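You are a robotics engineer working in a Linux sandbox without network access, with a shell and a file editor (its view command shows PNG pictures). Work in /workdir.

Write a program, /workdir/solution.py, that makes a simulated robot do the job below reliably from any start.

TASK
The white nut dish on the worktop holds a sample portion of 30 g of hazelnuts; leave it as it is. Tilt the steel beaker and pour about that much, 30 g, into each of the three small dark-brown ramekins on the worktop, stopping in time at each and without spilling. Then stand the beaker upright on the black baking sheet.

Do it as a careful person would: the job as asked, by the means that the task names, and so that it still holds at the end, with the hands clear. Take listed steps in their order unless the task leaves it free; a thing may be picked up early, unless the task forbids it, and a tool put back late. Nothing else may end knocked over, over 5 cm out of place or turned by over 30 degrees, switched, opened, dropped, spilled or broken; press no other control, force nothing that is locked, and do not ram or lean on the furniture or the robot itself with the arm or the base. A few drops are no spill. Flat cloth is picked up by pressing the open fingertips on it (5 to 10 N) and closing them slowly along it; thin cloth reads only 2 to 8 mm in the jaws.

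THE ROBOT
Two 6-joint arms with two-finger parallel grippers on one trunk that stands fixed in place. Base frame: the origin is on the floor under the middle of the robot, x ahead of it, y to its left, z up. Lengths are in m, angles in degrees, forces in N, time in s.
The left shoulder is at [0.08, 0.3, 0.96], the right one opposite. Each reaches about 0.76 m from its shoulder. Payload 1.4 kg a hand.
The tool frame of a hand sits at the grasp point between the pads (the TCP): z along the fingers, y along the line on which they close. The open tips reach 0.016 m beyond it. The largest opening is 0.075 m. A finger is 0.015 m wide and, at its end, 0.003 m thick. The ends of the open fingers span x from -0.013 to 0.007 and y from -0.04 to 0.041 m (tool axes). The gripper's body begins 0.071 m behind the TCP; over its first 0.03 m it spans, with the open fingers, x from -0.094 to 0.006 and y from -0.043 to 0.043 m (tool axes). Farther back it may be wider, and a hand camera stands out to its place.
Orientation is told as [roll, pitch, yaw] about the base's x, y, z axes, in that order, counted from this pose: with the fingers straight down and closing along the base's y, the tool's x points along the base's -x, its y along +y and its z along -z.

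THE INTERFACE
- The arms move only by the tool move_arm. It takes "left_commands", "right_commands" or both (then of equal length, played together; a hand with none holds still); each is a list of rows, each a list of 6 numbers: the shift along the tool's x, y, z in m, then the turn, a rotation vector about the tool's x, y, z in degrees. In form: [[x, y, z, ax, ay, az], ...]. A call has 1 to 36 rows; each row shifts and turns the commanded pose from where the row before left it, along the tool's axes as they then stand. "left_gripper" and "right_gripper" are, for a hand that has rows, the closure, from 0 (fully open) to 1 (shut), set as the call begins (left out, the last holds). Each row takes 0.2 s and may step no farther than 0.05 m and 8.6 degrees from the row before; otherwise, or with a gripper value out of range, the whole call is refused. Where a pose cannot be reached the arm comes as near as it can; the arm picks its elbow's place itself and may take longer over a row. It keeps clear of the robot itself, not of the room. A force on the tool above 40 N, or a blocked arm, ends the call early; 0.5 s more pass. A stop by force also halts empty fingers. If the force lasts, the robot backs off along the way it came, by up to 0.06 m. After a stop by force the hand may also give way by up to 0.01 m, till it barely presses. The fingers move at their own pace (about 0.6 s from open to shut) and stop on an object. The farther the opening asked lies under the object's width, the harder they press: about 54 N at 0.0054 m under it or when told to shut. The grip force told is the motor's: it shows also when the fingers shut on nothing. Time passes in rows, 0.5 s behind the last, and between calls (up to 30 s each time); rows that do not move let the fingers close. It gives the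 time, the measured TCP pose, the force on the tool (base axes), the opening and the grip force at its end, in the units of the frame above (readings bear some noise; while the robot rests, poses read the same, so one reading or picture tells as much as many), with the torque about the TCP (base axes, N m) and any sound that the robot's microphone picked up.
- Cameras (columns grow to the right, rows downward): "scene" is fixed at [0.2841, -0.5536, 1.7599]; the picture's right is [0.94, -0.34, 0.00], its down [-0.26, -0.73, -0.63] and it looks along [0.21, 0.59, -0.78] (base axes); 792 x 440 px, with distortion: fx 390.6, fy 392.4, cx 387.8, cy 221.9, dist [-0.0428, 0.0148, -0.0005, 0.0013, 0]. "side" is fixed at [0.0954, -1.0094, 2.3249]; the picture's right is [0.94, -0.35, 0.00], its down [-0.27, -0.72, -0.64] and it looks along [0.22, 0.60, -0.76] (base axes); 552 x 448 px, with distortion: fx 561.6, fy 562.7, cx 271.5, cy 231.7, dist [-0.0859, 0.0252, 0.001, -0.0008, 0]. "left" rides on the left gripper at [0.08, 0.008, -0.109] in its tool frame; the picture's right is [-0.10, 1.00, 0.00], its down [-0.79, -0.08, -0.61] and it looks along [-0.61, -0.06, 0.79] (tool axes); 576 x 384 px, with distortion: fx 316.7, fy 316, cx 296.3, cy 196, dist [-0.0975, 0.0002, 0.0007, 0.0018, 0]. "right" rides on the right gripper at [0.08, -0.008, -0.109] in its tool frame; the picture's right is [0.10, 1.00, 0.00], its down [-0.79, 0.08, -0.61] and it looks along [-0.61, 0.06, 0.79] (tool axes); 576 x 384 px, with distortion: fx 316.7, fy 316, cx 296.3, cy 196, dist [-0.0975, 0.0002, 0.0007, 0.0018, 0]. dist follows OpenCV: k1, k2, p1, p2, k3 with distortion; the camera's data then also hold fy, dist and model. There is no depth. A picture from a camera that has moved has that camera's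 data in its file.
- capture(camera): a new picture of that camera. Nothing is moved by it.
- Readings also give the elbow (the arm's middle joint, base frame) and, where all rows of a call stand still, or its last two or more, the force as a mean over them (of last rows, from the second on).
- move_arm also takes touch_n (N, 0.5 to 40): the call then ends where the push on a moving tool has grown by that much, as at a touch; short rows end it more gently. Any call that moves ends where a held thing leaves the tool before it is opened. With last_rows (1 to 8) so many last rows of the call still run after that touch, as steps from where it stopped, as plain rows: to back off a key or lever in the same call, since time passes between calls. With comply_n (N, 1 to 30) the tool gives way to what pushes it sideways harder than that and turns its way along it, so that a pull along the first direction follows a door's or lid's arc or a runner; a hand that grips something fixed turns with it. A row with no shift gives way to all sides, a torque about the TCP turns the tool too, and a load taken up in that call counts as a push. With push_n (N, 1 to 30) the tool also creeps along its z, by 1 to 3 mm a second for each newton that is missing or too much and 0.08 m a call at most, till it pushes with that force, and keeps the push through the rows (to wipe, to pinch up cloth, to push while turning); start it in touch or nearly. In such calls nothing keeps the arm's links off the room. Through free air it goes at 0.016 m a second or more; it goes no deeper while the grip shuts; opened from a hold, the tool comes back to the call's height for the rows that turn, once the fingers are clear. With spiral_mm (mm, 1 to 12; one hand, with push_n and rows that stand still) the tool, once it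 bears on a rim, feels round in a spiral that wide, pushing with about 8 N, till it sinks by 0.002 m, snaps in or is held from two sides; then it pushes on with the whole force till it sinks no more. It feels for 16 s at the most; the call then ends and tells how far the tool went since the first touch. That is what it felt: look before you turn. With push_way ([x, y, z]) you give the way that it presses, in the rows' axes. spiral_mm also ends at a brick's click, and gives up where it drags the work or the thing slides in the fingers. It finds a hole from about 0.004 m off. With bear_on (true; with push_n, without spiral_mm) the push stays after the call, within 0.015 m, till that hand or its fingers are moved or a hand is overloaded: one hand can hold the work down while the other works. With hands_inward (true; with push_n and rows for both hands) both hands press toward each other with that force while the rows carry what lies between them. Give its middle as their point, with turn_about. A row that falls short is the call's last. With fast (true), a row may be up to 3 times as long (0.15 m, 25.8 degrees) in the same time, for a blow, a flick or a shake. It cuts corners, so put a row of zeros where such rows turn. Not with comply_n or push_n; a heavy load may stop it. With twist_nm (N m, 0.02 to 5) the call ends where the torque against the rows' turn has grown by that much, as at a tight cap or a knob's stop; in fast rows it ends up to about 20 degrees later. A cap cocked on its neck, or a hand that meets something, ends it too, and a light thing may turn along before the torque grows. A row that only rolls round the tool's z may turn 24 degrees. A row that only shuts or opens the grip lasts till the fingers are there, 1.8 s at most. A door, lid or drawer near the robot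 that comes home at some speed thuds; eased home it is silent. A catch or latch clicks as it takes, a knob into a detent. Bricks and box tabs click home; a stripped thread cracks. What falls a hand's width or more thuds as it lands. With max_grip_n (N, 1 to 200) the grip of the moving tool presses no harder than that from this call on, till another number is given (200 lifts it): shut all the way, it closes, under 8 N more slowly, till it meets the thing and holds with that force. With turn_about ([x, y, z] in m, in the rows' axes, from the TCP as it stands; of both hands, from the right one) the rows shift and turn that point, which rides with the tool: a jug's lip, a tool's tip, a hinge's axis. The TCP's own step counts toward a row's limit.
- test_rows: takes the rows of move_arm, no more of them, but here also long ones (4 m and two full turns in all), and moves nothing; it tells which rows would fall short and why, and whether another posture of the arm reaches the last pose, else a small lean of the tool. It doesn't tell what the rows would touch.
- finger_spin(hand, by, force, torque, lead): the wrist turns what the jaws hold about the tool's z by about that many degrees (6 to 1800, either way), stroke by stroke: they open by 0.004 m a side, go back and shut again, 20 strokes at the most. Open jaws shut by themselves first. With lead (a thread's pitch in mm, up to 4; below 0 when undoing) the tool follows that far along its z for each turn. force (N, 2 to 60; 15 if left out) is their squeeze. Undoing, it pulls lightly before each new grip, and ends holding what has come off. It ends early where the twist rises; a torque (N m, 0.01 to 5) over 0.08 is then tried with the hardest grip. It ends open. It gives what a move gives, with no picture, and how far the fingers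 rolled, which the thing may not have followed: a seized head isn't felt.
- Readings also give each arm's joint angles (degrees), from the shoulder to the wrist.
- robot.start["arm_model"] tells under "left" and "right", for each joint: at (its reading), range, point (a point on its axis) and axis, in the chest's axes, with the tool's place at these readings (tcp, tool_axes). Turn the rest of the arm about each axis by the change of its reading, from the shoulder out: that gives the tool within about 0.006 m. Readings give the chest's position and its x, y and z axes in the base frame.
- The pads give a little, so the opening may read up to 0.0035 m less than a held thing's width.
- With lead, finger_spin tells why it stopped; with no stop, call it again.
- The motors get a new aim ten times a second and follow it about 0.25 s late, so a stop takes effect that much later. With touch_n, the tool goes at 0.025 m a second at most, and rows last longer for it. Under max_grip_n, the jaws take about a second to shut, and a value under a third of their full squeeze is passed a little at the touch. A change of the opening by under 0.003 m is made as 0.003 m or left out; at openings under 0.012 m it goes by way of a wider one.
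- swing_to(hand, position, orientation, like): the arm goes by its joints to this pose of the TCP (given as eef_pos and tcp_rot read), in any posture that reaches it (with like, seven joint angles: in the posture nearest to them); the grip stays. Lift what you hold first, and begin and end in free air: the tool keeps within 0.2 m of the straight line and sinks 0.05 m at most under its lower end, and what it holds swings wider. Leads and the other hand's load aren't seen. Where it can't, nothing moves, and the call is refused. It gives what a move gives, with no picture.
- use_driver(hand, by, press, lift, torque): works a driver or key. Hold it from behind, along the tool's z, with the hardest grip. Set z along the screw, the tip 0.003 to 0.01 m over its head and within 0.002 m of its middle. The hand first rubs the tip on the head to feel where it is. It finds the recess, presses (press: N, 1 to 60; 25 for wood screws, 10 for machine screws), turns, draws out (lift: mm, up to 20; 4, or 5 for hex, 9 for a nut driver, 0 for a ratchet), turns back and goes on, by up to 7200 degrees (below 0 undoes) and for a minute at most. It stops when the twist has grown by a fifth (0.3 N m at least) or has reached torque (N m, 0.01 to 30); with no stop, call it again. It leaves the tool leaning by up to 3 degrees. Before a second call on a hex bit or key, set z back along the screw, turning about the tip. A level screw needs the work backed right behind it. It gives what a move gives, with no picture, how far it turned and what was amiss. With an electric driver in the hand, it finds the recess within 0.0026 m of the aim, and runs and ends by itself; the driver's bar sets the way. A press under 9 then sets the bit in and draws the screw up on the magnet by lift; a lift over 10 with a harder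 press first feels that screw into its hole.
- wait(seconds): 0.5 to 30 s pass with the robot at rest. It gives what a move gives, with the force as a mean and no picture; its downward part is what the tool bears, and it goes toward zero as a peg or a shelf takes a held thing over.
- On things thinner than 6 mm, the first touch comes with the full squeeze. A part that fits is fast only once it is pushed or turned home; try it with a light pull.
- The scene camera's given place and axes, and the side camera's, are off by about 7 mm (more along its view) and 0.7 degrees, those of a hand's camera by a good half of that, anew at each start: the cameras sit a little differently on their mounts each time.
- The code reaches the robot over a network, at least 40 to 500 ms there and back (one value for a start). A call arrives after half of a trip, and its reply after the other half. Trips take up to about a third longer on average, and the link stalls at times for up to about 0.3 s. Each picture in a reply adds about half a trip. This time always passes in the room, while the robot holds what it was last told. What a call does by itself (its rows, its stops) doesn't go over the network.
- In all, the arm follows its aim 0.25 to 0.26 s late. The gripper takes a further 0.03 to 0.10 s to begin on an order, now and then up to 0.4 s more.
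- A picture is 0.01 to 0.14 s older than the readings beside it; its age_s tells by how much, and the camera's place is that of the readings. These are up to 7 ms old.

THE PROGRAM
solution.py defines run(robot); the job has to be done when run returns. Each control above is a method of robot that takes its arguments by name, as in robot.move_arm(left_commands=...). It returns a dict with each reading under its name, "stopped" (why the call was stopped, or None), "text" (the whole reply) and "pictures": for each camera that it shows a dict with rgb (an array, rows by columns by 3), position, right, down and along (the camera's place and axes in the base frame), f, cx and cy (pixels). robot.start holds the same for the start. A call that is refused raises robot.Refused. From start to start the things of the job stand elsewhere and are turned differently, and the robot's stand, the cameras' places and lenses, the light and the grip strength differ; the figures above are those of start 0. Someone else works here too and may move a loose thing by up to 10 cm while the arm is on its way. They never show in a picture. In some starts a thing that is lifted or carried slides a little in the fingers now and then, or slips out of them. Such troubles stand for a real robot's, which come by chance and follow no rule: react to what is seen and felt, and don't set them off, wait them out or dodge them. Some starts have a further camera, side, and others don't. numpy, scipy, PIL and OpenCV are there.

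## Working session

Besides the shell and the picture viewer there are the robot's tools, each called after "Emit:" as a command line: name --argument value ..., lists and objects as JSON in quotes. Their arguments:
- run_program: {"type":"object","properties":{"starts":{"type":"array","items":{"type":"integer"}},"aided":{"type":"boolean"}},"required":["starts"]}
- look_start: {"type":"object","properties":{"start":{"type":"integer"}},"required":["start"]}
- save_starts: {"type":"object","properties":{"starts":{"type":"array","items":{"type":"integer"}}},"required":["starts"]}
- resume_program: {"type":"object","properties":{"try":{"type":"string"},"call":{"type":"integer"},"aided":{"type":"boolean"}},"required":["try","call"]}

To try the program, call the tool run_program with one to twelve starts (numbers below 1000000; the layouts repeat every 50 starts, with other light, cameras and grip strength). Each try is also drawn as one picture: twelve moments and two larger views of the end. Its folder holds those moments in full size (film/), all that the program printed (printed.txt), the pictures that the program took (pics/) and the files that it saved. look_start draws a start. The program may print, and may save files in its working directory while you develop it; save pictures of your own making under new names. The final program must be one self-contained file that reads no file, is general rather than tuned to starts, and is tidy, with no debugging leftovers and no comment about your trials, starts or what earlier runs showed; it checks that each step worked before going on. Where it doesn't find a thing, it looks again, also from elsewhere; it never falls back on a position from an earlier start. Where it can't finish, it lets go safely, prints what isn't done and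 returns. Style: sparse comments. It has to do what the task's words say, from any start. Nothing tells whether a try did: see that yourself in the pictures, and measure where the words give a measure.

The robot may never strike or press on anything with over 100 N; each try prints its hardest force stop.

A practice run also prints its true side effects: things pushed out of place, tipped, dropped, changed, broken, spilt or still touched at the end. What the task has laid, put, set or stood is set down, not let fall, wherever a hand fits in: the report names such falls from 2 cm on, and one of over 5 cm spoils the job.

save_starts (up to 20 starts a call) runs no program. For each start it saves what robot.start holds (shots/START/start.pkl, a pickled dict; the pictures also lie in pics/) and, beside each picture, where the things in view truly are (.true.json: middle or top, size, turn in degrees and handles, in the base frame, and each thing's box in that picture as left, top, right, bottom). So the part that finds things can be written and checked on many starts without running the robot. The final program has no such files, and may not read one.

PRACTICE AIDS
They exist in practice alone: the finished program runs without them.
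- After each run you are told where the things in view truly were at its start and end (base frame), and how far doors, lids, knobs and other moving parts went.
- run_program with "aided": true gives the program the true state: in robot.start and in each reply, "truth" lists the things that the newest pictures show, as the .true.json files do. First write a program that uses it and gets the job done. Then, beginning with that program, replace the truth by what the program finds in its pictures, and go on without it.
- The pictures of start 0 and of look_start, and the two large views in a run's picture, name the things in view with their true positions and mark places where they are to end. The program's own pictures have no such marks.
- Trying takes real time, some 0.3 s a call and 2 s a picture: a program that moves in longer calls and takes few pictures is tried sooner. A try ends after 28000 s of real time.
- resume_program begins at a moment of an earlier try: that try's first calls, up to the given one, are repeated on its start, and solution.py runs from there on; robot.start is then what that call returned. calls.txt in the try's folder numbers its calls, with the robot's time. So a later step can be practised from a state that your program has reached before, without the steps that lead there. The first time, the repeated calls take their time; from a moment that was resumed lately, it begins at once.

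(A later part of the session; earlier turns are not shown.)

```bash
cd /workdir/dev; cat e7base.py e8.py cam.py mont.py seq.py ov.py
```

```text
C = np.array([0.615, -0.075]); GRIP = (np.array([0, 0, -0.0574]), side_R(0, 20))
VIEW = [-18, 32, 94, -24, -56, -112.]
def at(th, z=0.98, c=C):
    yaw = np.degrees(np.arctan2(c[1] + .3, c[0] - .06)); phi = yaw + 90; u = rot([0, 0, 1], phi) @ [1, 0, 0]
    return ik('right', *pour_pose(GRIP, np.array([*c, z + max(0, 70 - th) * 0.002]) - 0.018 * u, phi, th, -75))[0]
def resume(robot, th):
    b = Bot(robot); A = J(b, 'right'); A.mass = 0.28; A.q = at(th); A.lead = BAND * np.sign(at(th) - at(th - 5))
    b.cmd['right'] = fk('right', A.q - sag('right', A.q, A.mass) + A.lead)
    return b, A
def dark(r):
    im = cv2.GaussianBlur(norm(r)[60:280, 0:165, 1], (0, 0), 1.5); return int((im < 40).sum())
def run(robot):
    b, A = resume(robot, 70); c = np.array([0.523, 0.042])
    L = J(b, 'left'); L.swing([0, 5, 95, -10, -50, -110.]); L.to(np.array([0, 0, 90, 0, -30, 0.])); L.to(np.array([0, 0, 100, 20, -50, 100.]))
    A.to(at(70, 1.02)); A.to(at(70, 1.02, c)); A.to(at(70, 0.985, c))
    L.to(np.array([-7, 31, 79, 24, -43, 92.]))
    for pk in [90, 94, 96, 97, 98, 99, 100, 101, 102, 103, 104]:
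        quiet(A.go, [at(t, 0.985, c) for t in (pk - 15, pk - 7.5, pk, pk - 7.5, pk - 15, pk - 22.5, pk - 30)])
        r = quiet(b.snap, 'left', str(pk)); r2 = quiet(b.snap, 'left', '%d-1' % pk)
        quiet(A.go, [at(t, 0.985, c) for t in (pk - 22.5, pk - 15)])
    A.go([at(t, 0.985, c) for t in range(85, 0, -5)]); A.to(ik('right', np.array([0.58, -0.15, 1.03]), side_R(15, 20))[0])
    for i in range(3): b.snap('left', 'away')
    b.snap('scene', 'away'); b.snap('side', 'away')
    L.to(np.array([-19., 29., 73., 39., -9., 108.])); 
    for i in range(3): b.snap('left', 'top')
    L.to(np.array([-19., 32., 73., 39., -9., 108.])); 
    for i in range(3): b.snap('left', 'near')
import numpy as np,cv2,json,pickle
def camR(c): return np.array([c['right'],c['down'],c['along']],float)
def proj(c,P):
    X=(np.asarray(P,float)-c['position'])@camR(c).T
    x,y=X[...,0]/X[...,2],X[...,1]/X[...,2]
    k1,k2,p1,p2,k3=c['dist'];r2=x*x+y*y;g=1+r2*(k1+r2*(k2+r2*k3))
    u=x*g+2*p1*x*y+p2*(r2+2*x*x);v=y*g+p1*(r2+2*y*y)+2*p2*x*y
    out=np.stack([c['f']*u+c['cx'],c['fy']*v+c['cy']],-1)
    out[(X[...,2]<0.01)|(r2>2.5)]=np.nan
    return out
def circ(c,r,z,n=60):
    a=np.linspace(0,2*np.pi,n);return np.stack([c[0]+r*np.cos(a),c[1]+r*np.sin(a),0*a+z],1)
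def draw(im,uv,col=(0,255,0),s=1):
    for p in uv:
        if np.isfinite(p).all(): cv2.circle(im,(int((p[0]+.5)*s),int((p[1]+.5)*s)),1,col,-1)
import sys,cv2,numpy as np
out,cols,scale=sys.argv[1],int(sys.argv[2]),float(sys.argv[3])
ims=[]
for f in sys.argv[4:]:
    im=cv2.imread(f); im=cv2.resize(im,None,fx=scale,fy=scale,interpolation=cv2.INTER_CUBIC if scale>1 else cv2.INTER_AREA)
    cv2.putText(im,f.split('/')[-1][:-4],(4,14),0,0.5,(0,255,255),1); ims.append(im)
h=max(i.shape[0] for i in ims);w=max(i.shape[1] for i in ims)
ims=[cv2.copyMakeBorder(i,0,h-i.shape[0],0,w-i.shape[1],0) for i in ims]
while len(ims)%cols: ims.append(np.zeros_like(ims[0]))
cv2.imwrite(out,np.vstack([np.hstack(ims[i:i+cols]) for i in range(0,len(ims),cols)]))
import sys,glob,pickle,cv2,numpy as np
run,pat,box,sc,cols=sys.argv[1],sys.argv[2],[int(v) for v in sys.argv[3].split(',')],float(sys.argv[4]),int(sys.argv[5])
import re
ims=[]
for f in sorted(glob.glob(f'runs/{run}*/snap*')):
    k=f.split('/')[-1][9:-4]
    if not re.search(pat,k): continue
    im=list(pickle.load(open(f,'rb'))['pictures'].values())[0]['rgb'][:,:,::-1].astype('f4');im=im*85/im.mean()
    im=(np.clip(im/200,0,1)**0.5*255).astype('u1')[box[1]:box[3],box[0]:box[2]]
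    im=cv2.resize(im,None,fx=sc,fy=sc,interpolation=cv2.INTER_CUBIC if sc>1 else cv2.INTER_AREA);cv2.putText(im,k,(4,14),0,0.5,(0,255,255),1);ims.append(im)
while len(ims)%cols: ims.append(ims[0]*0)
cv2.imwrite('m.png',np.vstack([np.hstack(ims[i:i+cols]) for i in range(0,len(ims),cols)]))
import json,glob,pickle,numpy as np,cv2,os
ss=sorted(int(d) for d in os.listdir('shots'))
ims=[]
for s in ss:
    if not os.path.exists(f'shots/{s}/start.pkl'): continue
    st=pickle.load(open(f'shots/{s}/start.pkl','rb'))
    T={}
    for c in st['pictures']:
        for t in json.load(open(f'shots/{s}/pics/000_{c}.true.json'))['things']:
            T[(t['name'],tuple(t['centre']))]=t
    print(s,list(st['pictures']),'cam',st['pictures']['scene']['position'],st['pictures']['scene']['rgb'].shape,'chest',st['chest position'],st['left_eef_pos'],st['right_eef_pos'])
    for (n,c),t in T.items():
        if 'drawer' in n or 'door' in n: 
            print('      ',n,t.get('handles')); continue
        print('    ',n,c,t.get('size'),t.get('yaw'))
    im=st['pictures']['scene']['rgb'][:,:,::-1].copy()
    cv2.putText(im,str(s),(10,30),0,1,(0,255,255),2)
    ims.append(cv2.resize(im,(792,440)))
for k in range(0,len(ims),6):
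    g=ims[k:k+6]
    while len(g)<6: g.append(np.zeros_like(ims[0]))
    cv2.imwrite(f'ov{k//6}.png',np.vstack([np.hstack(g[i:i+2]) for i in (0,2,4)]))
```

View /workdir/start0/pics/000_scene.png

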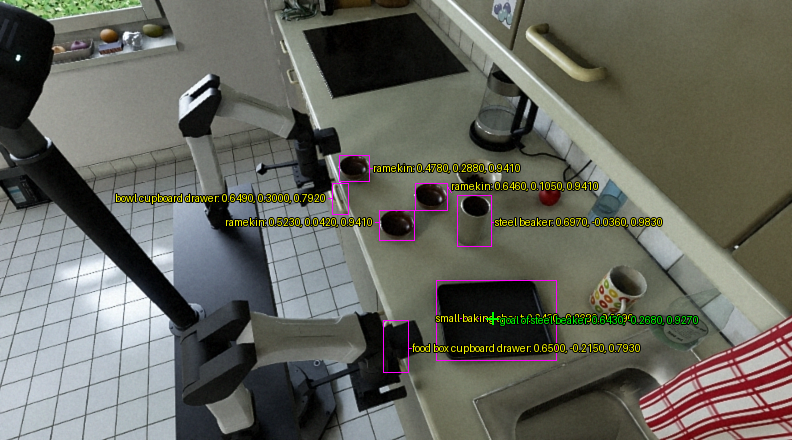

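```bash
cd /workdir; ls runs/010_start0 runs/010_start0/film; cat runs/010_start0/printed.txt | tail -30; cat shots/0/pics/000_scene.true.json; cat dev/e3.py dev/e4.py
```

```text
runs/010_start0:
calls.txt
film
film.png
pics
printed.txt
snap_001_left_90.pkl
snap_002_left_90-1.pkl
snap_003_left_94.pkl
snap_004_left_94-1.pkl
snap_005_left_96.pkl
snap_006_left_96-1.pkl
snap_007_left_97.pkl
snap_008_left_97-1.pkl
snap_009_left_98.pkl
snap_010_left_98-1.pkl
snap_011_left_99.pkl
snap_012_left_99-1.pkl
snap_013_left_100.pkl
snap_014_left_100-1.pkl
snap_015_left_101.pkl
snap_016_left_101-1.pkl
snap_017_left_102.pkl
snap_018_left_102-1.pkl
snap_019_left_103.pkl
snap_020_left_103-1.pkl
snap_021_left_104.pkl
snap_022_left_104-1.pkl
snap_023_left_away.pkl
snap_024_left_away.pkl
snap_025_left_away.pkl
snap_026_scene_away.pkl
snap_027_side_away.pkl
snap_028_left_top.pkl
snap_029_left_top.pkl
snap_030_left_top.pkl
snap_031_left_near.pkl
snap_032_left_near.pkl
snap_033_left_near.pkl
solution.py

runs/010_start0/film:
00_61s.png
01_68s.png
02_81s.png
03_86s.png
04_93s.png
05_104s.png
06_109s.png
07_123s.png
08_131s.png
09_141s.png
10_154s.png
11_154s.png
   dq [0.1 0.  0.1 0.1 0.1 0.1] dp [ 0.2  0.7 -1. ] []
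move left 21 real 11.6 clock 73.6 stop None err mm [1.9605 0.531  0.958 ] deg [ 0.5302 -0.6617  0.2918] F [0.6, -0.1, -1.1] open 0.0749 []
   dq [-0.  -0.5 -0.1  0.6  0.  -0.2] dp [-2.4  0.   2.2] []
move right 2 real 4.4 clock 75.0 stop None err mm [ -2.5765  -0.2163 -30.2102] deg [-1.216   7.0443  0.1686] F [-0.5, -0.8, -5.3] open 0.0616 []
   dq [ 0.18 -0.   -3.59  4.9  -0.13 -0.32] dp [ 0.5  1.7 10.3] []
move right 5 real 5.6 clock 77.0 stop None err mm [ -1.8446   0.0092 -18.2224] deg [-3.115   5.8971  0.3433] F [5.2, 2.6, -2.1] open 0.0616 []
   dq [ 0.23 -0.44 -3.98  5.23 -0.06  0.17] dp [ 0.3  2.5 17.5] []
move right 2 real 4.0 clock 78.3 stop None err mm [-6.001  -1.9136 -2.879 ] deg [-1.971   4.4353  0.3448] F [-1.3, -1.5, -1.2] open 0.0616 []
   dq [ 0.33 -1.48 -2.64  4.44 -0.16  0.17] dp [-1.5  2.3 18.9] []
move left 7 real 7.0 clock 80.7 stop None err mm [-2.0139  3.432   3.8855] deg [-0.5079 -0.3465  0.131 ] F [-7.2, -0.2, -1.0] open 0.0749 []
   dq [ 0.2 -0.2  0.6 -0.2 -0.2 -0.1] dp [-1.4  1.2 -1.3] []
move right 17 real 21.1 clock 140.9 stop None err mm [-6.7406 -1.6911 -4.5096] deg [-2.5191  3.8906 -0.2686] F [-6.3, -2.0, -3.7] open 0.0616 []
   dq [ 0.12 -0.15 -5.11  5.17 -0.1   0.12] dp [-0.8  0.1 24.2] []
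move right 7 real 11.5 clock 143.2 stop None err mm [ -6.1773  -0.0456 -14.0511] deg [-1.8922  5.8017  0.5936] F [5.3, 2.6, -0.4] open 0.0616 []
   dq [-0.28 -0.78 -3.63  4.6  -0.01  0.  ] dp [ 0.8 -2.  19.8] []
snap left away real 2.4 
snap left away real 3.3 
snap left away real 2.9 
snap scene away real 3.4 
snap side away real 3.3 
move left 6 real 8.7 clock 148.6 stop None err mm [  0.5436   0.1758 -10.0996] deg [ 0.4859  0.7903 -0.2263] F [2.1, 0.1, -1.2] open 0.0749 []
   dq [-0.2  0.1  0.   0.2  0.4  0. ] dp [-1.  -1.1 -1.9] []
snap left top real 2.8 
snap left top real 3.3 
snap left top real 3.1 
move left 1 real 4.7 clock 151.8 stop None err mm [-1.1181  0.6632  7.4335] deg [-0.1699 -0.9811 -0.3191] F [-5.1, 1.5, -0.9] open 0.0749 []
   dq [-0.3 -0.3 -0.1  0.2  0.3 -0.1] dp [-1.3 -1.1  2.4] []
snap left near real 2.5 
snap left near real 3.3 
snap left near real 2.9 
{"time_s": 0.0, "things": [{"name": "steel beaker", "centre": [0.697, -0.036, 0.983], "size": [0.072, 0.072, 0.125], "yaw": 83.0, "tilt": 0, "foot_top_z": [0.92, 1.045], "box": [457, 195, 491, 246]}, {"name": "ramekin", "centre": [0.523, 0.042, 0.941], "size": [0.09, 0.086, 0.041], "yaw": 62.0, "tilt": 0, "foot_top_z": [0.92, 0.961], "box": [379, 210, 414, 240]}, {"name": "ramekin", "centre": [0.478, 0.288, 0.941], "size": [0.09, 0.086, 0.041], "yaw": -143.0, "tilt": 0, "foot_top_z": [0.92, 0.961], "box": [339, 155, 369, 181]}, {"name": "ramekin", "centre": [0.646, 0.105, 0.941], "size": [0.09, 0.086, 0.041], "yaw": 174.0, "tilt": 0, "foot_top_z": [0.92, 0.961], "box": [415, 183, 447, 210]}, {"name": "small baking sheet", "centre": [0.643, -0.268, 0.929], "size": [0.24, 0.18, 0.018], "yaw": 164.0, "tilt": 0, "foot_top_z": [0.92, 0.938], "box": [436, 280, 556, 360]}, {"name": "bowl cupboard drawer",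 "centre": [0.649, 0.3, 0.792], "handles": [[0.418, 0.3, 0.822]], "moves": "slides", "axis": [-1.0, 0.0, 0.0], "now": 0.0, "shut_open": [0.0, 0.41], "box": [332, 183, 348, 214]}, {"name": "food box cupboard drawer", "centre": [0.65, -0.215, 0.793], "handles": [[0.418, -0.215, 0.82]], "moves": "slides", "axis": [-1.0, 0.0, 0.0], "now": 0.0, "shut_open": [0.0, 0.41], "box": [383, 320, 408, 372]}]}def show(b, h, tag):
    qc = ik(h, *b.cmd[h])[0]; r = b.r
    print('W', tag, 'dq', (joints(h, r) - qc).round(2), 'pos', r[h + '_eef_pos'], 'el', r[h + '_elbow'], 'F', r[h + '_contact_force'], 'M', r[h + '_moment'], {k: v for k, v in r.items() if 'mean' in k})

def run(robot):
    b = Bot(robot); h = 'right'
    q0 = ik(h, np.array([0.62, -0.17, 1.12]), side_R(13, 14))[0]; p, R = fk(h, q0); print(q0)
    b.r = robot.swing_to(hand=h, position=list(p), orientation=list(to_rpy(R))); b.cmd[h] = (p, R); print(b.r['text']); show(b, h, 'swing')
    def path(dq, prof): return [fk(h, q0 + np.array(dq) * k) for k in prof]
    prof = [.5, 1, 1, .7, .45, .25, .1, 0, 0, 0]
    for i in range(3):
        for s in (1, -1):
            b.follow(h, path([0, 0, 0, 5 * s, 0, 0], prof)); show(b, h, 'j4 %d' % s)
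    print(b.r['text'])
    b.r = robot.wait(seconds=3); show(b, h, 'wait'); print(b.r['text'])
    for i in range(3):
        for s in (1, -1):
            b.follow(h, path([0, 3 * s, 3 * s, 3 * s, 0, 0], [.3, .65, 1, 1, .7, .45, .25, .1, 0, 0, 0])); show(b, h, 'all %d' % s)
    for s in (1, -1, 1):
        b.follow(h, path([0, 0, 0, 3 * s, 0, 0], [(-1) ** k * (1 - k / 16) for k in range(16)] + [0, 0])); show(b, h, 'decay %d' % s)
    for k in (-3, -2, -1, 0, 1, 2, 1, 0, -1):
        b.follow(h, path([0, 0, 0, k, 0, 0], [1])); show(b, h, 'step %d' % k)
def run(robot):
    b = Bot(robot); h = 'right'; A = J(b, h); A.mass = 0.28
    c = np.array([0.523, 0.042])
    grip = (np.array([0, 0, -0.0574]), side_R(0, 20))
    yaw = np.degrees(np.arctan2(c[1] + .3, c[0] - .06)); phi = yaw + 90; u = rot([0, 0, 1], phi) @ [1, 0, 0]
    def at(th, z=0.98):
        return ik(h, *pour_pose(grip, np.array([*c, z + max(0, 80 - th) * 0.002]) - 0.018 * u, phi, th, -75))[0]
    A.swing(ik(h, np.array([0.62, -0.1, 1.10]), side_R(20, 20))[0])
    A.to(at(0)); A.go([at(t) for t in range(5, 76, 5)])
    L = J(b, 'left'); L.swing([0, 0, 100, 20, -50, 100]); L.to(np.array([-4, 30, 71, 46, -45, 84.]))
    r = b.snap('left', '75'); print(things(r, 'steel beaker'), things(r, 'ramekin')); b.snap('right', '75')
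    th = 75
    while th < 100:
        d = 4 if th < 82 else 1.5
        A.go([at(th + d * k / 3) for k in (1, 2, 3)]); th += d
        r = b.snap('left', str(th)); print(th, [(t['centre'], t['tilt']) for t in things(r, 'steel beaker')], things(r, 'ramekin')[0]['centre'])
    b.snap('left', 'again'); b.snap('right', 'end'); b.snap('scene', 'end')
    A.go([at(t) for t in range(95, 0, -5)]); b.snap('left', 'after')
    A.to(ik(h, np.array([0.55, -0.2, 1.10]), side_R(10, 20))[0]); b.snap('left', 'after')
    L.to(np.array([-19., 29., 73., 39., -9., 108.])); b.snap('left', 'top')
```

```bash
cd /workdir; python3 - <<'E'
import glob,pickle,numpy as np
for run in ('009','010','004','006'):
  for f in sorted(glob.glob(f'runs/{run}*/snap*')):
    r=pickle.load(open(f,'rb'))
    for c,p in r['pictures'].items():
        im=p['rgb']; print(f.split('/')[1][:3],f.split('/')[-1],im.mean((0,1)).round(1),np.percentile(im,[1,50,99]),np.round(p['position'],3))
E
python3 dev/seq.py 010 'left_(top|near|away)' 0,0,576,384 1 3
```

```text
009 snap_001_left_70.pkl [70.3 71.8 66.8] [  0.  72. 183.] [0.633 0.128 1.098]
009 snap_002_left_84.pkl [73.3 74.8 69.6] [  0.  75. 189.] [0.633 0.128 1.099]
009 snap_003_left_84-1.pkl [81.5 83.2 77.4] [  0.  83. 209.] [0.633 0.128 1.099]
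009 snap_004_left_86.pkl [71.2 72.7 67.6] [  0.  73. 185.] [0.633 0.128 1.099]
009 snap_005_left_86-1.pkl [70.  71.5 66.4] [  0.  71. 182.] [0.633 0.128 1.099]
009 snap_006_left_88.pkl [71.5 73.  67.8] [  0.  73. 186.] [0.633 0.128 1.099]
009 snap_007_left_88-1.pkl [66.4 67.8 63. ] [  0.  68. 174.] [0.633 0.128 1.099]
009 snap_008_left_90.pkl [71.2 72.7 67.5] [  0.  73. 186.] [0.633 0.128 1.099]
009 snap_009_left_90-1.pkl [71.  72.5 67.3] [  0.  73. 185.] [0.633 0.128 1.099]
009 snap_010_left_92.pkl [71.7 73.2 68. ] [  0.  74. 188.] [0.633 0.127 1.099]
009 snap_011_left_92-1.pkl [78.7 80.3 74.7] [  0.  81. 204.] [0.633 0.127 1.099]
009 snap_012_left_94.pkl [72.5 74.  68.8] [  0.  74. 190.] [0.633 0.127 1.099]
009 snap_013_left_94-1.pkl [69.3 70.7 65.7] [  0.  71. 182.] [0.633 0.127 1.099]
009 snap_014_left_96.pkl [67.1 68.6 63.7] [  0.  68. 178.] [0.633 0.127 1.099]
009 snap_015_left_96-1.pkl [72.2 73.7 68.5] [  0.  74. 190.] [0.633 0.127 1.099]
009 snap_016_left_98.pkl [72.4 73.9 68.7] [  0.  72. 194.] [0.634 0.127 1.099]
009 snap_017_left_98-1.pkl [75.2 76.6 71.2] [  0.  75. 200.] [0.634 0.127 1.099]
009 snap_018_left_100.pkl [69.9 71.2 66.2] [  0.  69. 188.] [0.634 0.127 1.099]
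009 snap_019_left_100-1.pkl [66.6 67.9 63.1] [  0.  66. 180.] [0.634 0.127 1.099]
009 snap_020_left_102.pkl [65.3 66.4 61.8] [  0.  62. 181.] [0.634 0.127 1.099]
009 snap_021_left_102-1.pkl [67.9 69.1 64.3] [  0.  65. 188.] [0.634 0.127 1.099]
010 snap_001_left_90.pkl [77.9 79.1 73.5] [  0.  86. 171.] [0.467 0.12  1.134]
010 snap_002_left_90-1.pkl [75.7 76.8 71.4] [  0.  84. 167.] [0.467 0.12  1.134]
010 snap_003_left_94.pkl [76.3 77.5 72.1] [  0.  84. 169.] [0.467 0.12  1.134]
010 snap_004_left_94-1.pkl [83.8 85.  79.1] [  0.  93. 184.] [0.467 0.12  1.134]
010 snap_005_left_96.pkl [71.3 72.5 67.4] [  0.  79. 159.] [0.467 0.12  1.134]
010 snap_006_left_96-1.pkl [79.5 80.7 75.1] [  0.  88. 176.] [0.467 0.12  1.134]
010 snap_007_left_97.pkl [78.6 79.9 74.4] [  0.  87. 175.] [0.467 0.12  1.134]
010 snap_008_left_97-1.pkl [81.6 82.9 77.1] [  0.  90. 181.] [0.467 0.12  1.134]
010 snap_009_left_98.pkl [76.1 77.4 72.1] [  0.  84. 170.] [0.467 0.12  1.134]
010 snap_010_left_98-1.pkl [75.2 76.5 71.2] [  0.  83. 168.] [0.467 0.12  1.134]
010 snap_011_left_99.pkl [69.1 70.4 65.5] [  0.  77. 155.] [0.467 0.119 1.134]
010 snap_012_left_99-1.pkl [69.6 70.8 65.9] [  0.  77. 156.] [0.467 0.119 1.134]
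010 snap_013_left_100.pkl [73.9 75.2 70. ] [  0.  82. 165.] [0.467 0.119 1.134]
010 snap_014_left_100-1.pkl [77.1 78.4 73. ] [  0.  85. 172.] [0.467 0.119 1.134]
010 snap_015_left_101.pkl [75.3 76.6 71.4] [  0.  83. 169.] [0.467 0.119 1.134]
010 snap_016_left_101-1.pkl [74.2 75.5 70.3] [  0.  82. 166.] [0.467 0.119 1.134]
010 snap_017_left_102.pkl [68.4 69.6 64.8] [  0.  76. 155.] [0.467 0.119 1.134]
010 snap_018_left_102-1.pkl [68.1 69.2 64.5] [  0.  75. 154.] [0.467 0.119 1.134]
010 snap_019_left_103.pkl [73.1 74.3 69.1] [  0.  81. 165.] [0.467 0.119 1.134]
010 snap_020_left_103-1.pkl [71.6 72.8 67.7] [  0.  79. 162.] [0.467 0.119 1.134]
010 snap_021_left_104.pkl [76.  77.1 71.8] [  0.  84. 171.] [0.468 0.119 1.134]
010 snap_022_left_104-1.pkl [66.4 67.4 62.7] [  0.  73. 151.] [0.468 0.119 1.134]
010 snap_023_left_away.pkl [78.  79.6 73.4] [  0.  90. 162.] [0.468 0.119 1.134]
010 snap_024_left_away.pkl [75.2 76.7 70.7] [  0.  86. 156.] [0.468 0.119 1.134]
010 snap_025_left_away.pkl [79.2 80.8 74.5] [  0.  91. 164.] [0.468 0.119 1.134]
010 snap_026_scene_away.pkl [ 99.5 100.7  93.7] [  2.  96. 227.] [ 0.284 -0.554  1.76 ]
010 snap_027_side_away.pkl [110.9 103.3  90. ] [  2. 102. 246.] [ 0.095 -1.009  2.325]
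010 snap_028_left_top.pkl [78.7 80.2 73. ] [  0.  95. 176.] [0.485 0.016 1.129]
010 snap_029_left_top.pkl [75.8 77.3 70.3] [  0.  91. 170.] [0.485 0.016 1.129]
010 snap_030_left_top.pkl [79.1 80.6 73.4] [  0.  95. 177.] [0.485 0.016 1.129]
010 snap_031_left_near.pkl [74.  75.  67.9] [  0.  89. 171.] [0.492 0.014 1.108]
010 snap_032_left_near.pkl [74.7 75.7 68.5] [  0.  90. 172.] [0.492 0.014 1.108]
010 snap_033_left_near.pkl [70.5 71.5 64.6] [  0.  85. 163.] [0.492 0.014 1.108]
004 snap_001_right_pre.pkl [103.3 103.4  93.7] [  2. 101. 255.] [ 0.529 -0.115  0.973]
004 snap_002_left_pre.pkl [75.4 78.3 74.4] [  2.  83. 179.] [0.352 0.096 1.196]
004 snap_003_right_at.pkl [103.7 104.1  94.3] [  2. 103. 255.] [ 0.58  -0.094  0.948]
004 snap_004_right_shut.pkl [97.2 97.4 88.2] [  1.  97. 248.] [ 0.581 -0.095  0.949]
004 snap_005_left_shut.pkl [87.6 90.8 86.2] [  4.  95. 204.] [0.352 0.096 1.195]
004 snap_006_right_up.pkl [108.7 109.   99.2] [  2. 112. 255.] [ 0.571 -0.099  1.005]
004 snap_007_left_50.pkl [73.3 74.4 69. ] [  0.  80. 166.] [0.465 0.12  1.139]
004 snap_008_right_50.pkl [91.4 91.  80.4] [  1.  93. 254.] [ 0.503 -0.149  1.003]
004 snap_009_left_55.pkl [79.2 80.3 74.5] [  0.  86. 178.] [0.465 0.12  1.139]
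004 snap_010_left_60.pkl [72.  73.  67.8] [  0.  78. 163.] [0.465 0.12  1.139]
004 snap_011_left_62.pkl [73.8 74.8 69.6] [  0.  80. 168.] [0.465 0.12  1.139]
004 snap_012_left_64.pkl [72.4 73.5 68.3] [  0.  79. 165.] [0.465 0.12  1.139]
004 snap_013_left_66.pkl [82.3 83.5 77.7] [  1.  89. 186.] [0.465 0.12  1.139]
004 snap_014_left_68.pkl [76.1 77.2 71.8] [  0.  82. 173.] [0.465 0.12  1.139]
004 snap_015_left_70.pkl [72.8 73.9 68.8] [  0.  79. 167.] [0.465 0.12  1.139]
004 snap_016_left_72.pkl [68.1 69.3 64.4] [  0.  74. 158.] [0.465 0.12  1.139]
004 snap_017_left_74.pkl [74.6 75.8 70.5] [  0.  81. 172.] [0.465 0.119 1.139]
004 snap_018_left_76.pkl [72.5 73.6 68.5] [  0.  78. 167.] [0.465 0.119 1.139]
004 snap_019_left_78.pkl [67.2 68.3 63.5] [  0.  72. 157.] [0.465 0.119 1.139]
004 snap_020_left_80.pkl [72.9 74.1 69. ] [  0.  78. 169.] [0.465 0.119 1.139]
004 snap_021_left_82.pkl [72.7 74.  69. ] [  0.  78. 169.] [0.465 0.119 1.139]
004 snap_022_left_84.pkl [75.9 77.2 72.1] [  0.  81. 176.] [0.465 0.119 1.139]
004 snap_023_left_86.pkl [73.6 75.  70. ] [  0.  79. 172.] [0.465 0.119 1.139]
004 snap_024_left_88.pkl [74.8 76.2 71.2] [  0.  80. 174.] [0.465 0.119 1.139]
004 snap_025_left_again.pkl [71.4 72.8 68.1] [  0.  76. 167.] [0.465 0.119 1.139]
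004 snap_026_right_end.pkl [84.2 84.2 73.4] [  1.  87. 255.] [ 0.494 -0.129  1.047]
004 snap_027_scene_end.pkl [100.9 102.1  94.8] [  2.  97. 227.] [ 0.284 -0.554  1.76 ]
004 snap_028_left_after.pkl [78.3 79.6 74.1] [  1.  84. 173.] [0.465 0.119 1.139]
006 snap_001_left_75.pkl [76.3 78.4 72.3] [  1.  88. 164.] [0.452 0.144 1.167]
006 snap_002_right_75.pkl [83.4 83.2 72.5] [  1.  84. 254.] [ 0.501 -0.137  1.038]
006 snap_003_left_79.pkl [79.7 81.9 75.6] [  1.  91. 171.] [0.452 0.143 1.167]
006 snap_004_left_83.pkl [81.7 84.1 77.7] [  1.  94. 175.] [0.452 0.143 1.167]
006 snap_005_left_84.5.pkl [82.  84.4 78. ] [  1.  94. 176.] [0.452 0.143 1.167]
006 snap_006_left_86.0.pkl [81.5 83.9 77.5] [  1.  93. 175.] [0.452 0.143 1.167]
006 snap_007_left_87.5.pkl [76.3 78.6 72.6] [  1.  87. 164.] [0.452 0.143 1.167]
006 snap_008_left_89.0.pkl [77.2 79.5 73.5] [  1.  88. 166.] [0.452 0.143 1.167]
006 snap_009_left_90.5.pkl [80.3 82.7 76.4] [  1.  92. 172.] [0.452 0.143 1.167]
006 snap_010_left_92.0.pkl [73.1 75.4 69.7] [  0.  84. 159.] [0.452 0.143 1.167]
006 snap_011_left_93.5.pkl [76.7 79.1 73.1] [  1.  88. 166.] [0.452 0.143 1.167]
006 snap_012_left_95.0.pkl [78.5 81.  74.9] [  1.  90. 169.] [0.452 0.143 1.167]
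006 snap_013_left_96.5.pkl [80.6 83.1 76.9] [  0.  92. 173.] [0.452 0.143 1.167]
006 snap_014_left_98.0.pkl [78.1 80.6 74.5] [  0.  89. 168.] [0.452 0.143 1.167]
006 snap_015_left_99.5.pkl [79.4 81.7 75.6] [  0.  91. 170.] [0.452 0.143 1.167]
006 snap_016_left_101.0.pkl [79.5 81.8 75.7] [  0.  91. 171.] [0.452 0.143 1.167]
006 snap_017_left_again.pkl [80.7 83.1 76.8] [  1.  92. 173.] [0.452 0.143 1.167]
006 snap_018_right_end.pkl [81.  80.6 69.5] [  1.  82. 255.] [ 0.48  -0.111  1.077]
006 snap_019_scene_end.pkl [ 99.6 100.8  93.5] [  2.  96. 226.] [ 0.284 -0.554  1.76 ]
006 snap_020_left_after.pkl [79.2 81.4 74.8] [  1.  90. 161.] [0.452 0.142 1.167]
006 snap_021_left_after.pkl [88.8 91.  83.3] [  1. 103. 176.] [0.452 0.142 1.167]
006 snap_022_left_top.pkl [76.3 77.6 70.3] [  0.  92. 167.] [0.485 0.018 1.13 ]
```

View /workdir/m.png

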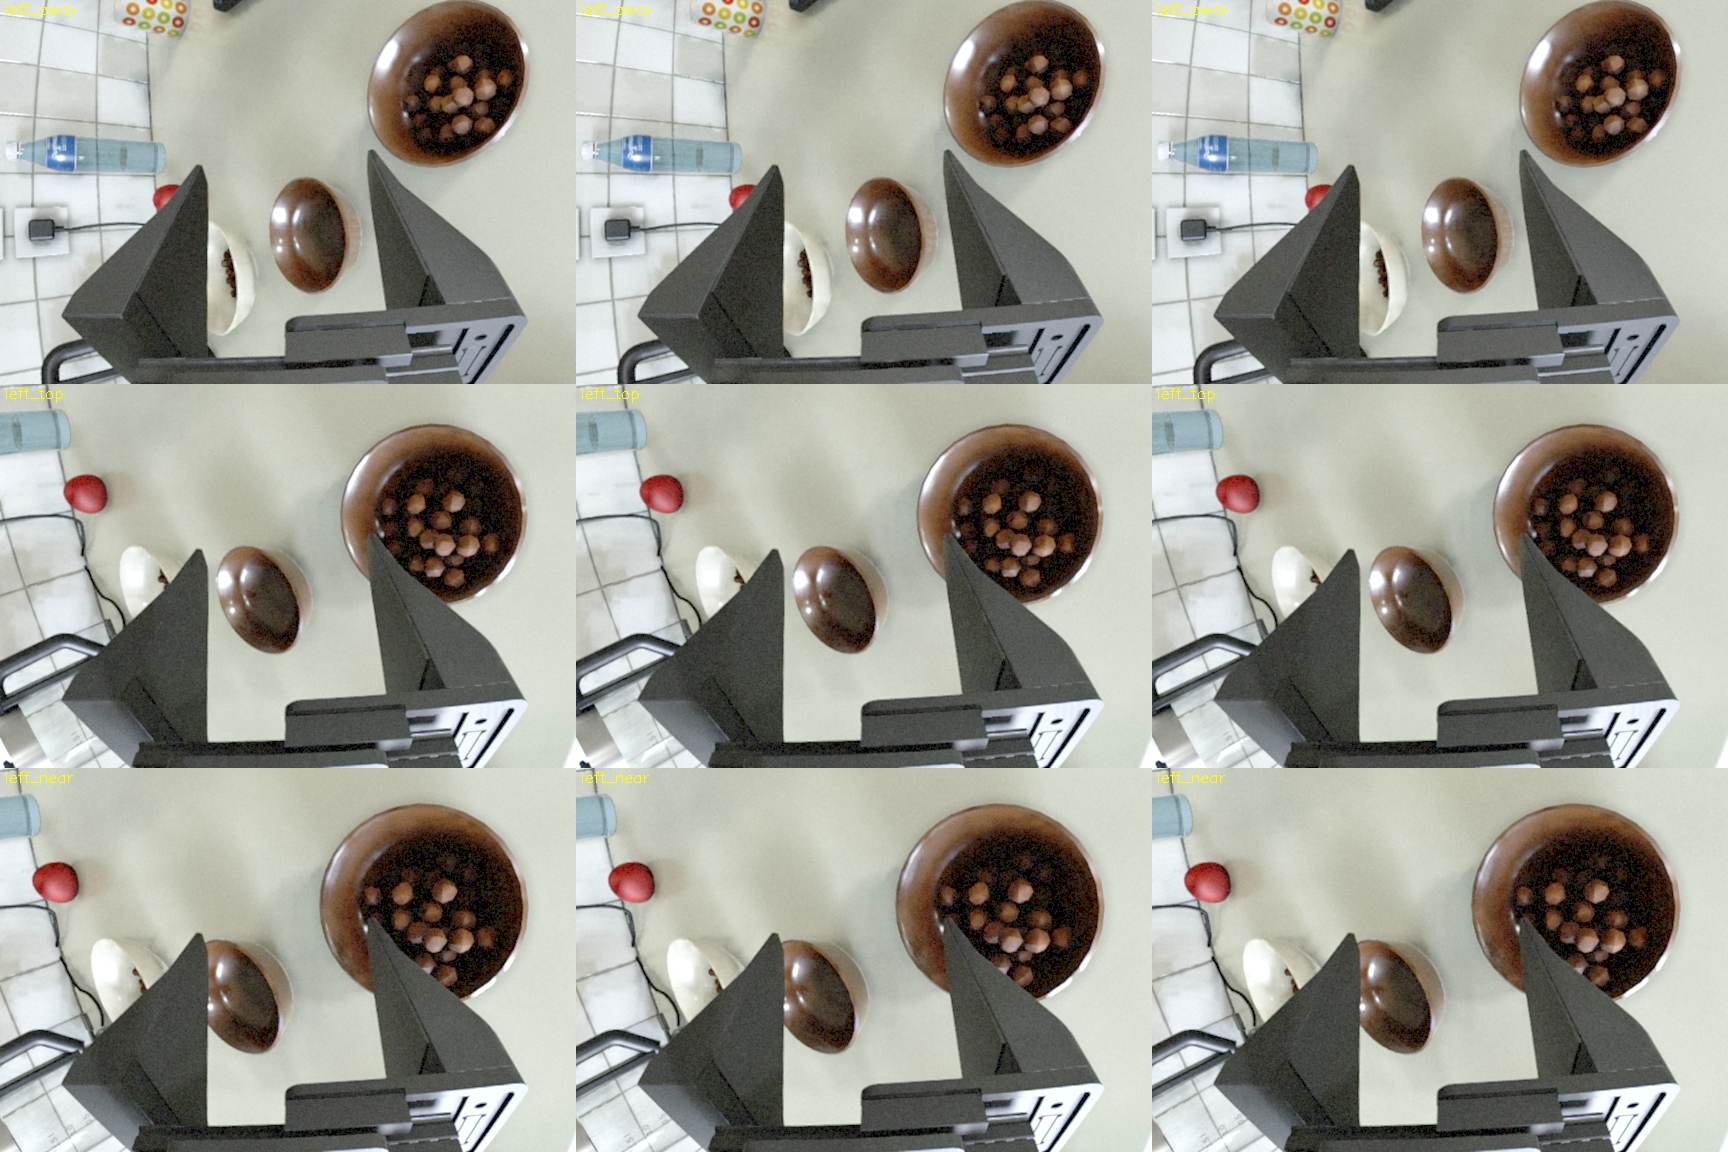

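```bash
cd /workdir; cat > dev/z.py <<'E'
import glob,pickle,numpy as np,cv2
fs=sorted(glob.glob('runs/010*/snap*'))[:22]
ims=[]
for a,b in zip(fs[::2],fs[1::2]):
    X=[]
    for f in (a,b):
        im=pickle.load(open(f,'rb'))['pictures']['left']['rgb'].astype('f4'); X.append(im*80/np.median(im[:,:,1]))
    im=cv2.GaussianBlur((X[0]+X[1])/2,(0,0),1.0)[0:180,350:550,::-1]
    im=(np.clip(im/50,0,1)**0.6*255).astype('u1')
    im=cv2.resize(im,None,fx=2.3,fy=2.3,interpolation=cv2.INTER_CUBIC); cv2.putText(im,a.split('_')[-1][:-4],(4,14),0,0.5,(255,0,0),1); ims.append(im)
ims.append(ims[0]*0)
cv2.imwrite('m.png',np.vstack([np.hstack(ims[i:i+4]) for i in range(0,12,4)]))
E
python3 dev/z.py
```

```text
(no output)
```

View /workdir/m.png

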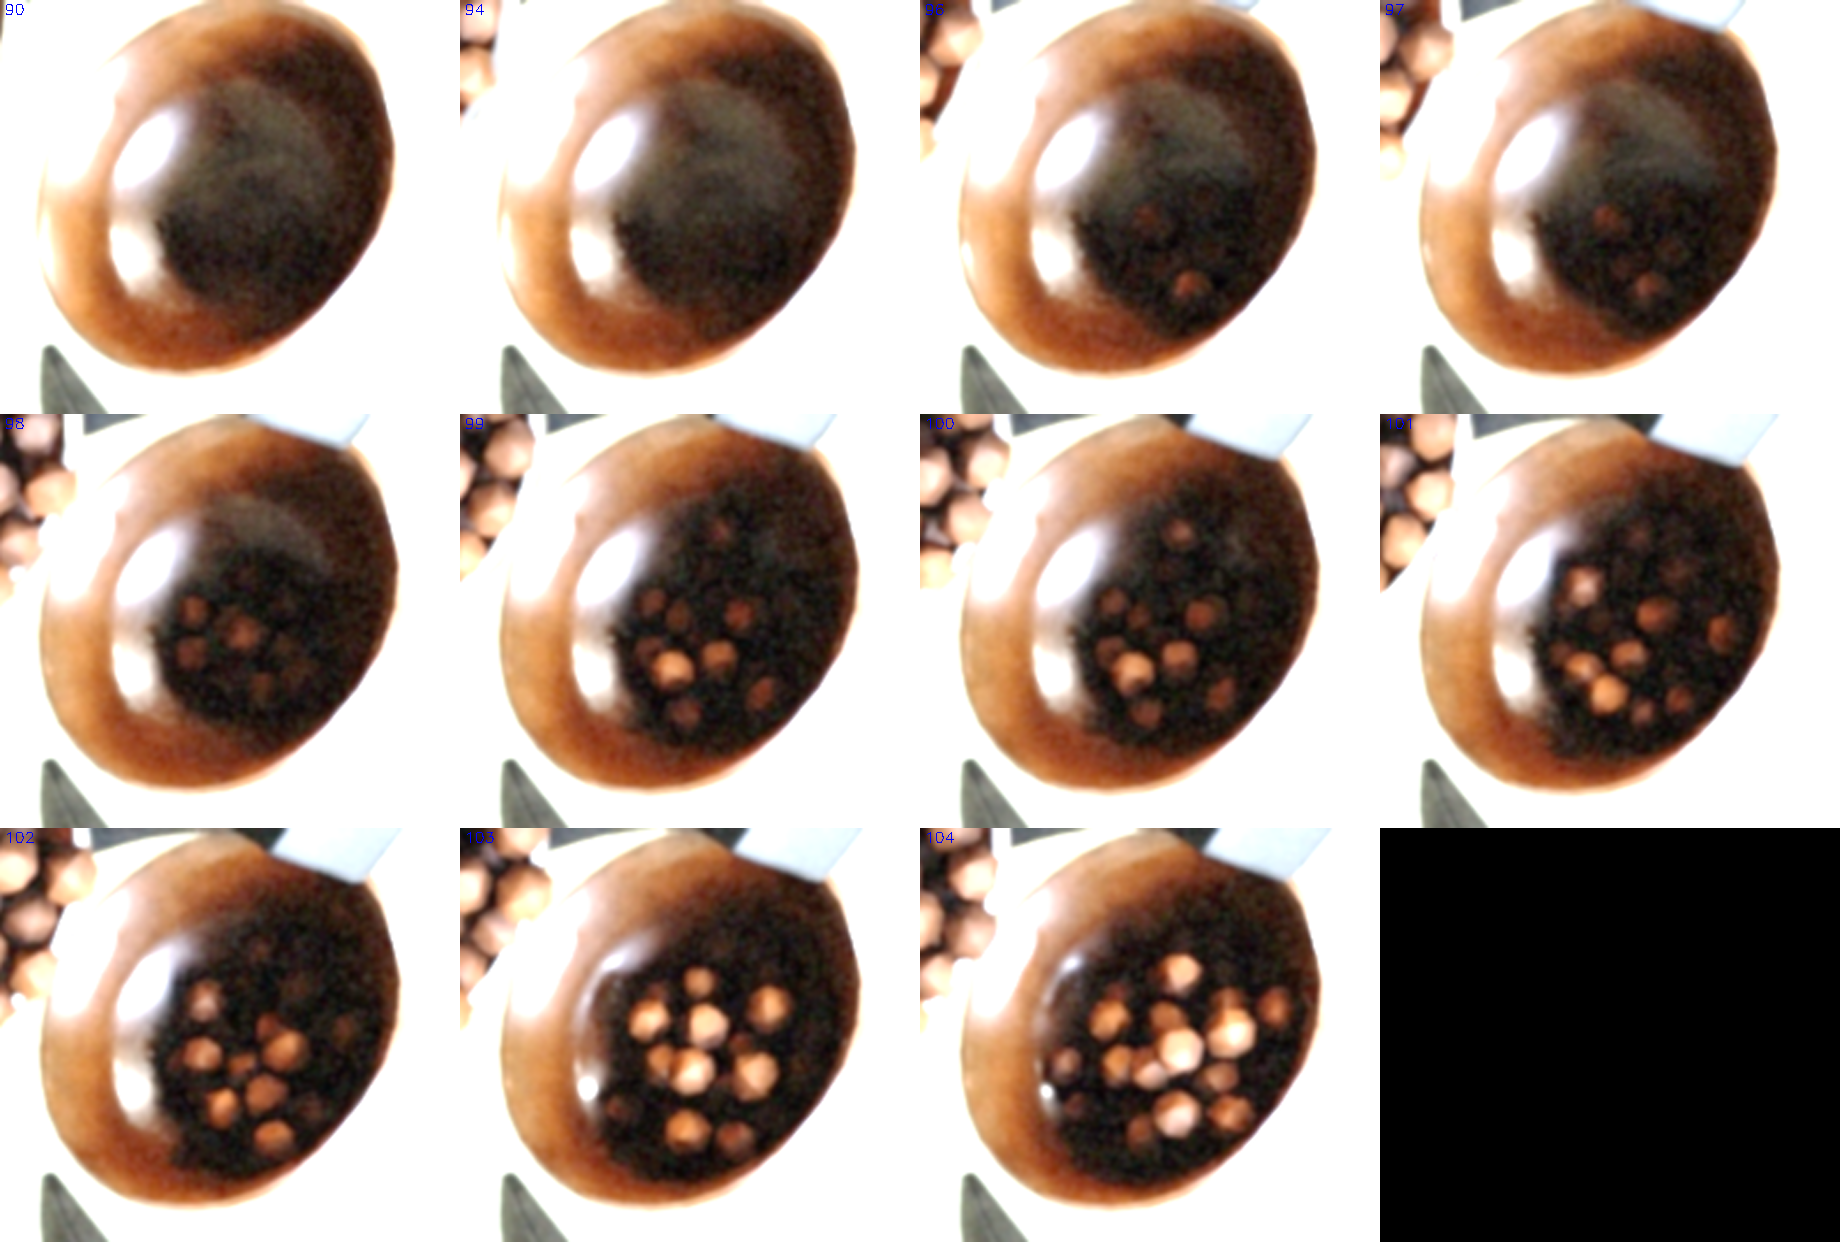

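```bash
cd /workdir; cat > dev/z.py <<'E'
import glob,pickle,numpy as np,cv2
def L(p):
    r=pickle.load(open(glob.glob(p)[0],'rb')); im=list(r['pictures'].values())[0]['rgb'][:,:,::-1]
    return (np.clip(im/230,0,1)**0.6*255).astype('u1')
a=[L('runs/004*/snap_001*'),L('runs/004*/snap_006*'),L('runs/004*/snap_008*'),L('runs/006*/snap_002*'),L('runs/006*/snap_018*')]
s=L('runs/010*/snap_026*')[150:246,340:484]; a.append(cv2.resize(s,(576,384),interpolation=cv2.INTER_CUBIC))
cv2.imwrite('m.png',np.vstack([np.hstack(a[i:i+3]) for i in (0,3)]))
E
python3 dev/z.py
```

```text
(no output)
```

View /workdir/m.png

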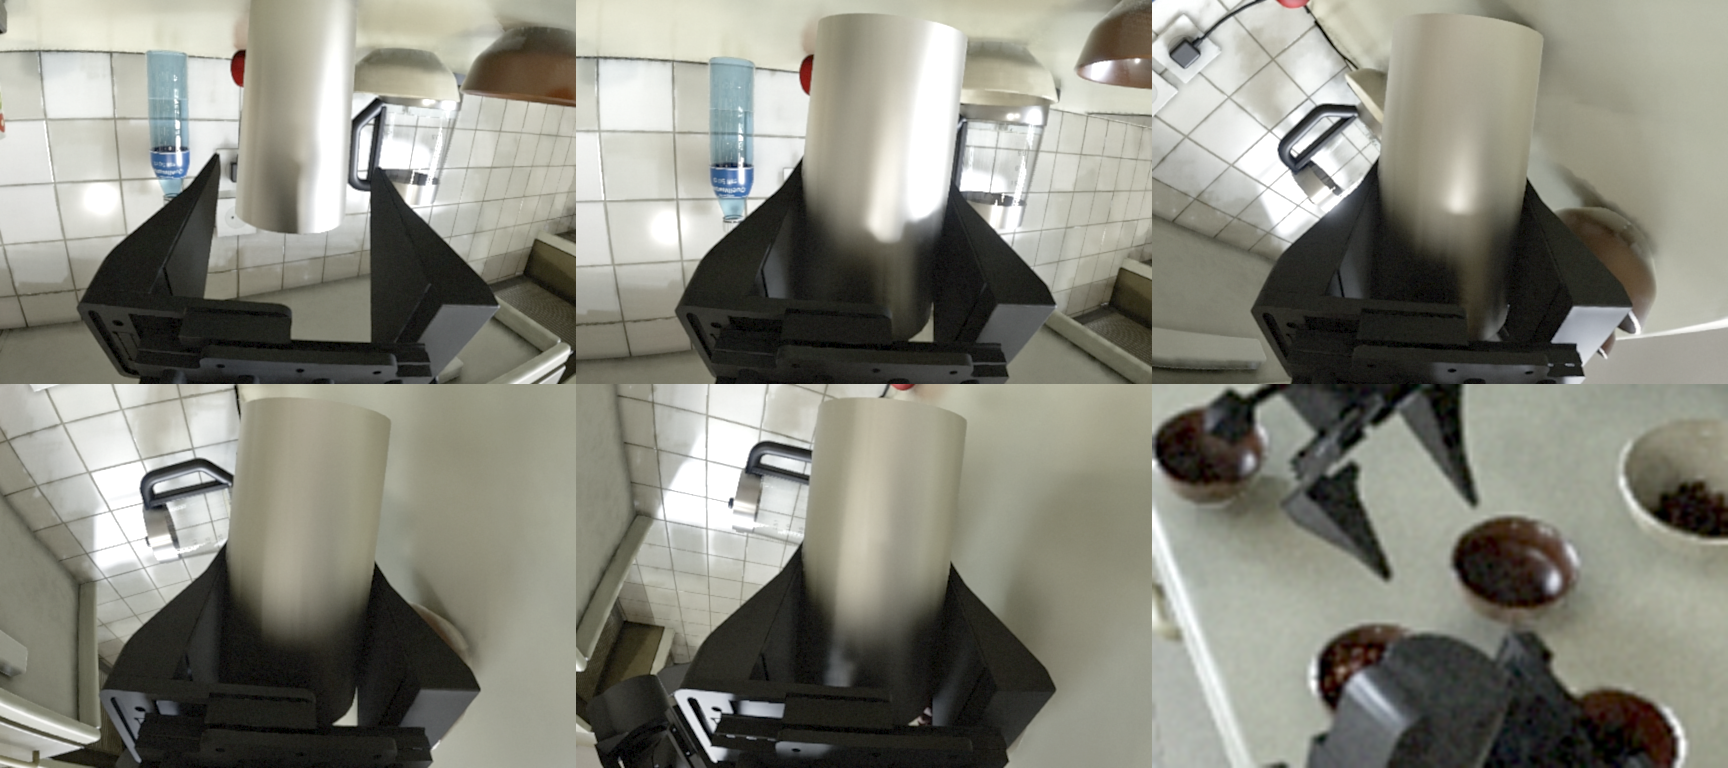

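```bash
cd /workdir; python3 dev/seq.py 009 'left_(96|98|100|102)-1' 0,0,576,384 1.3 2; cat dev/e7.py; cat runs/009_start0/printed.txt | tail -5; cat runs/004_start0/calls.txt | head -24
```

```text
def run(robot):
    b, A = resume(robot, 70)
    d0 = dark(quiet(b.snap, 'left', '70')); n = 0
    for pk in range(84, 112, 2):
        quiet(A.go, [at(t) for t in (pk - 15, pk - 7.5, pk, pk - 7.5, pk - 15)])
        r = quiet(b.snap, 'left', str(pk)); r2 = quiet(b.snap, 'left', '%d-1' % pk); d = dark(r2)
        print(pk, b.r['clock'], '%.1f' % tilt_of(b, 'right', GRIP), dark(r), d)
        if d > d0 + 60: n += 1
        d0 = d
        if n >= 4: break
94 81.3 79.0 2870 2872
96 84.6 80.9 3021 3011
98 87.9 83.0 4569 4544
100 91.3 84.8 5114 5129
102 94.6 86.8 7074 7054
1 1.8 s move_arm
2 3.7 s move_arm
3 5.6 s move_arm
4 7.4 s move_arm
5 10.3 s move_arm
6 12.2 s move_arm
7 13.4 s move_arm
8 14.6 s move_arm
9 15.0 s capture
10 19.0 s move_arm
11 19.4 s capture
12 22.2 s move_arm
13 22.7 s capture
14 25.3 s move_arm
15 25.7 s capture
16 26.4 s capture
17 28.9 s move_arm
18 29.4 s capture
19 31.4 s move_arm
20 33.9 s move_arm
21 36.9 s move_arm
22 38.8 s move_arm
23 39.2 s capture
24 39.9 s capture
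```

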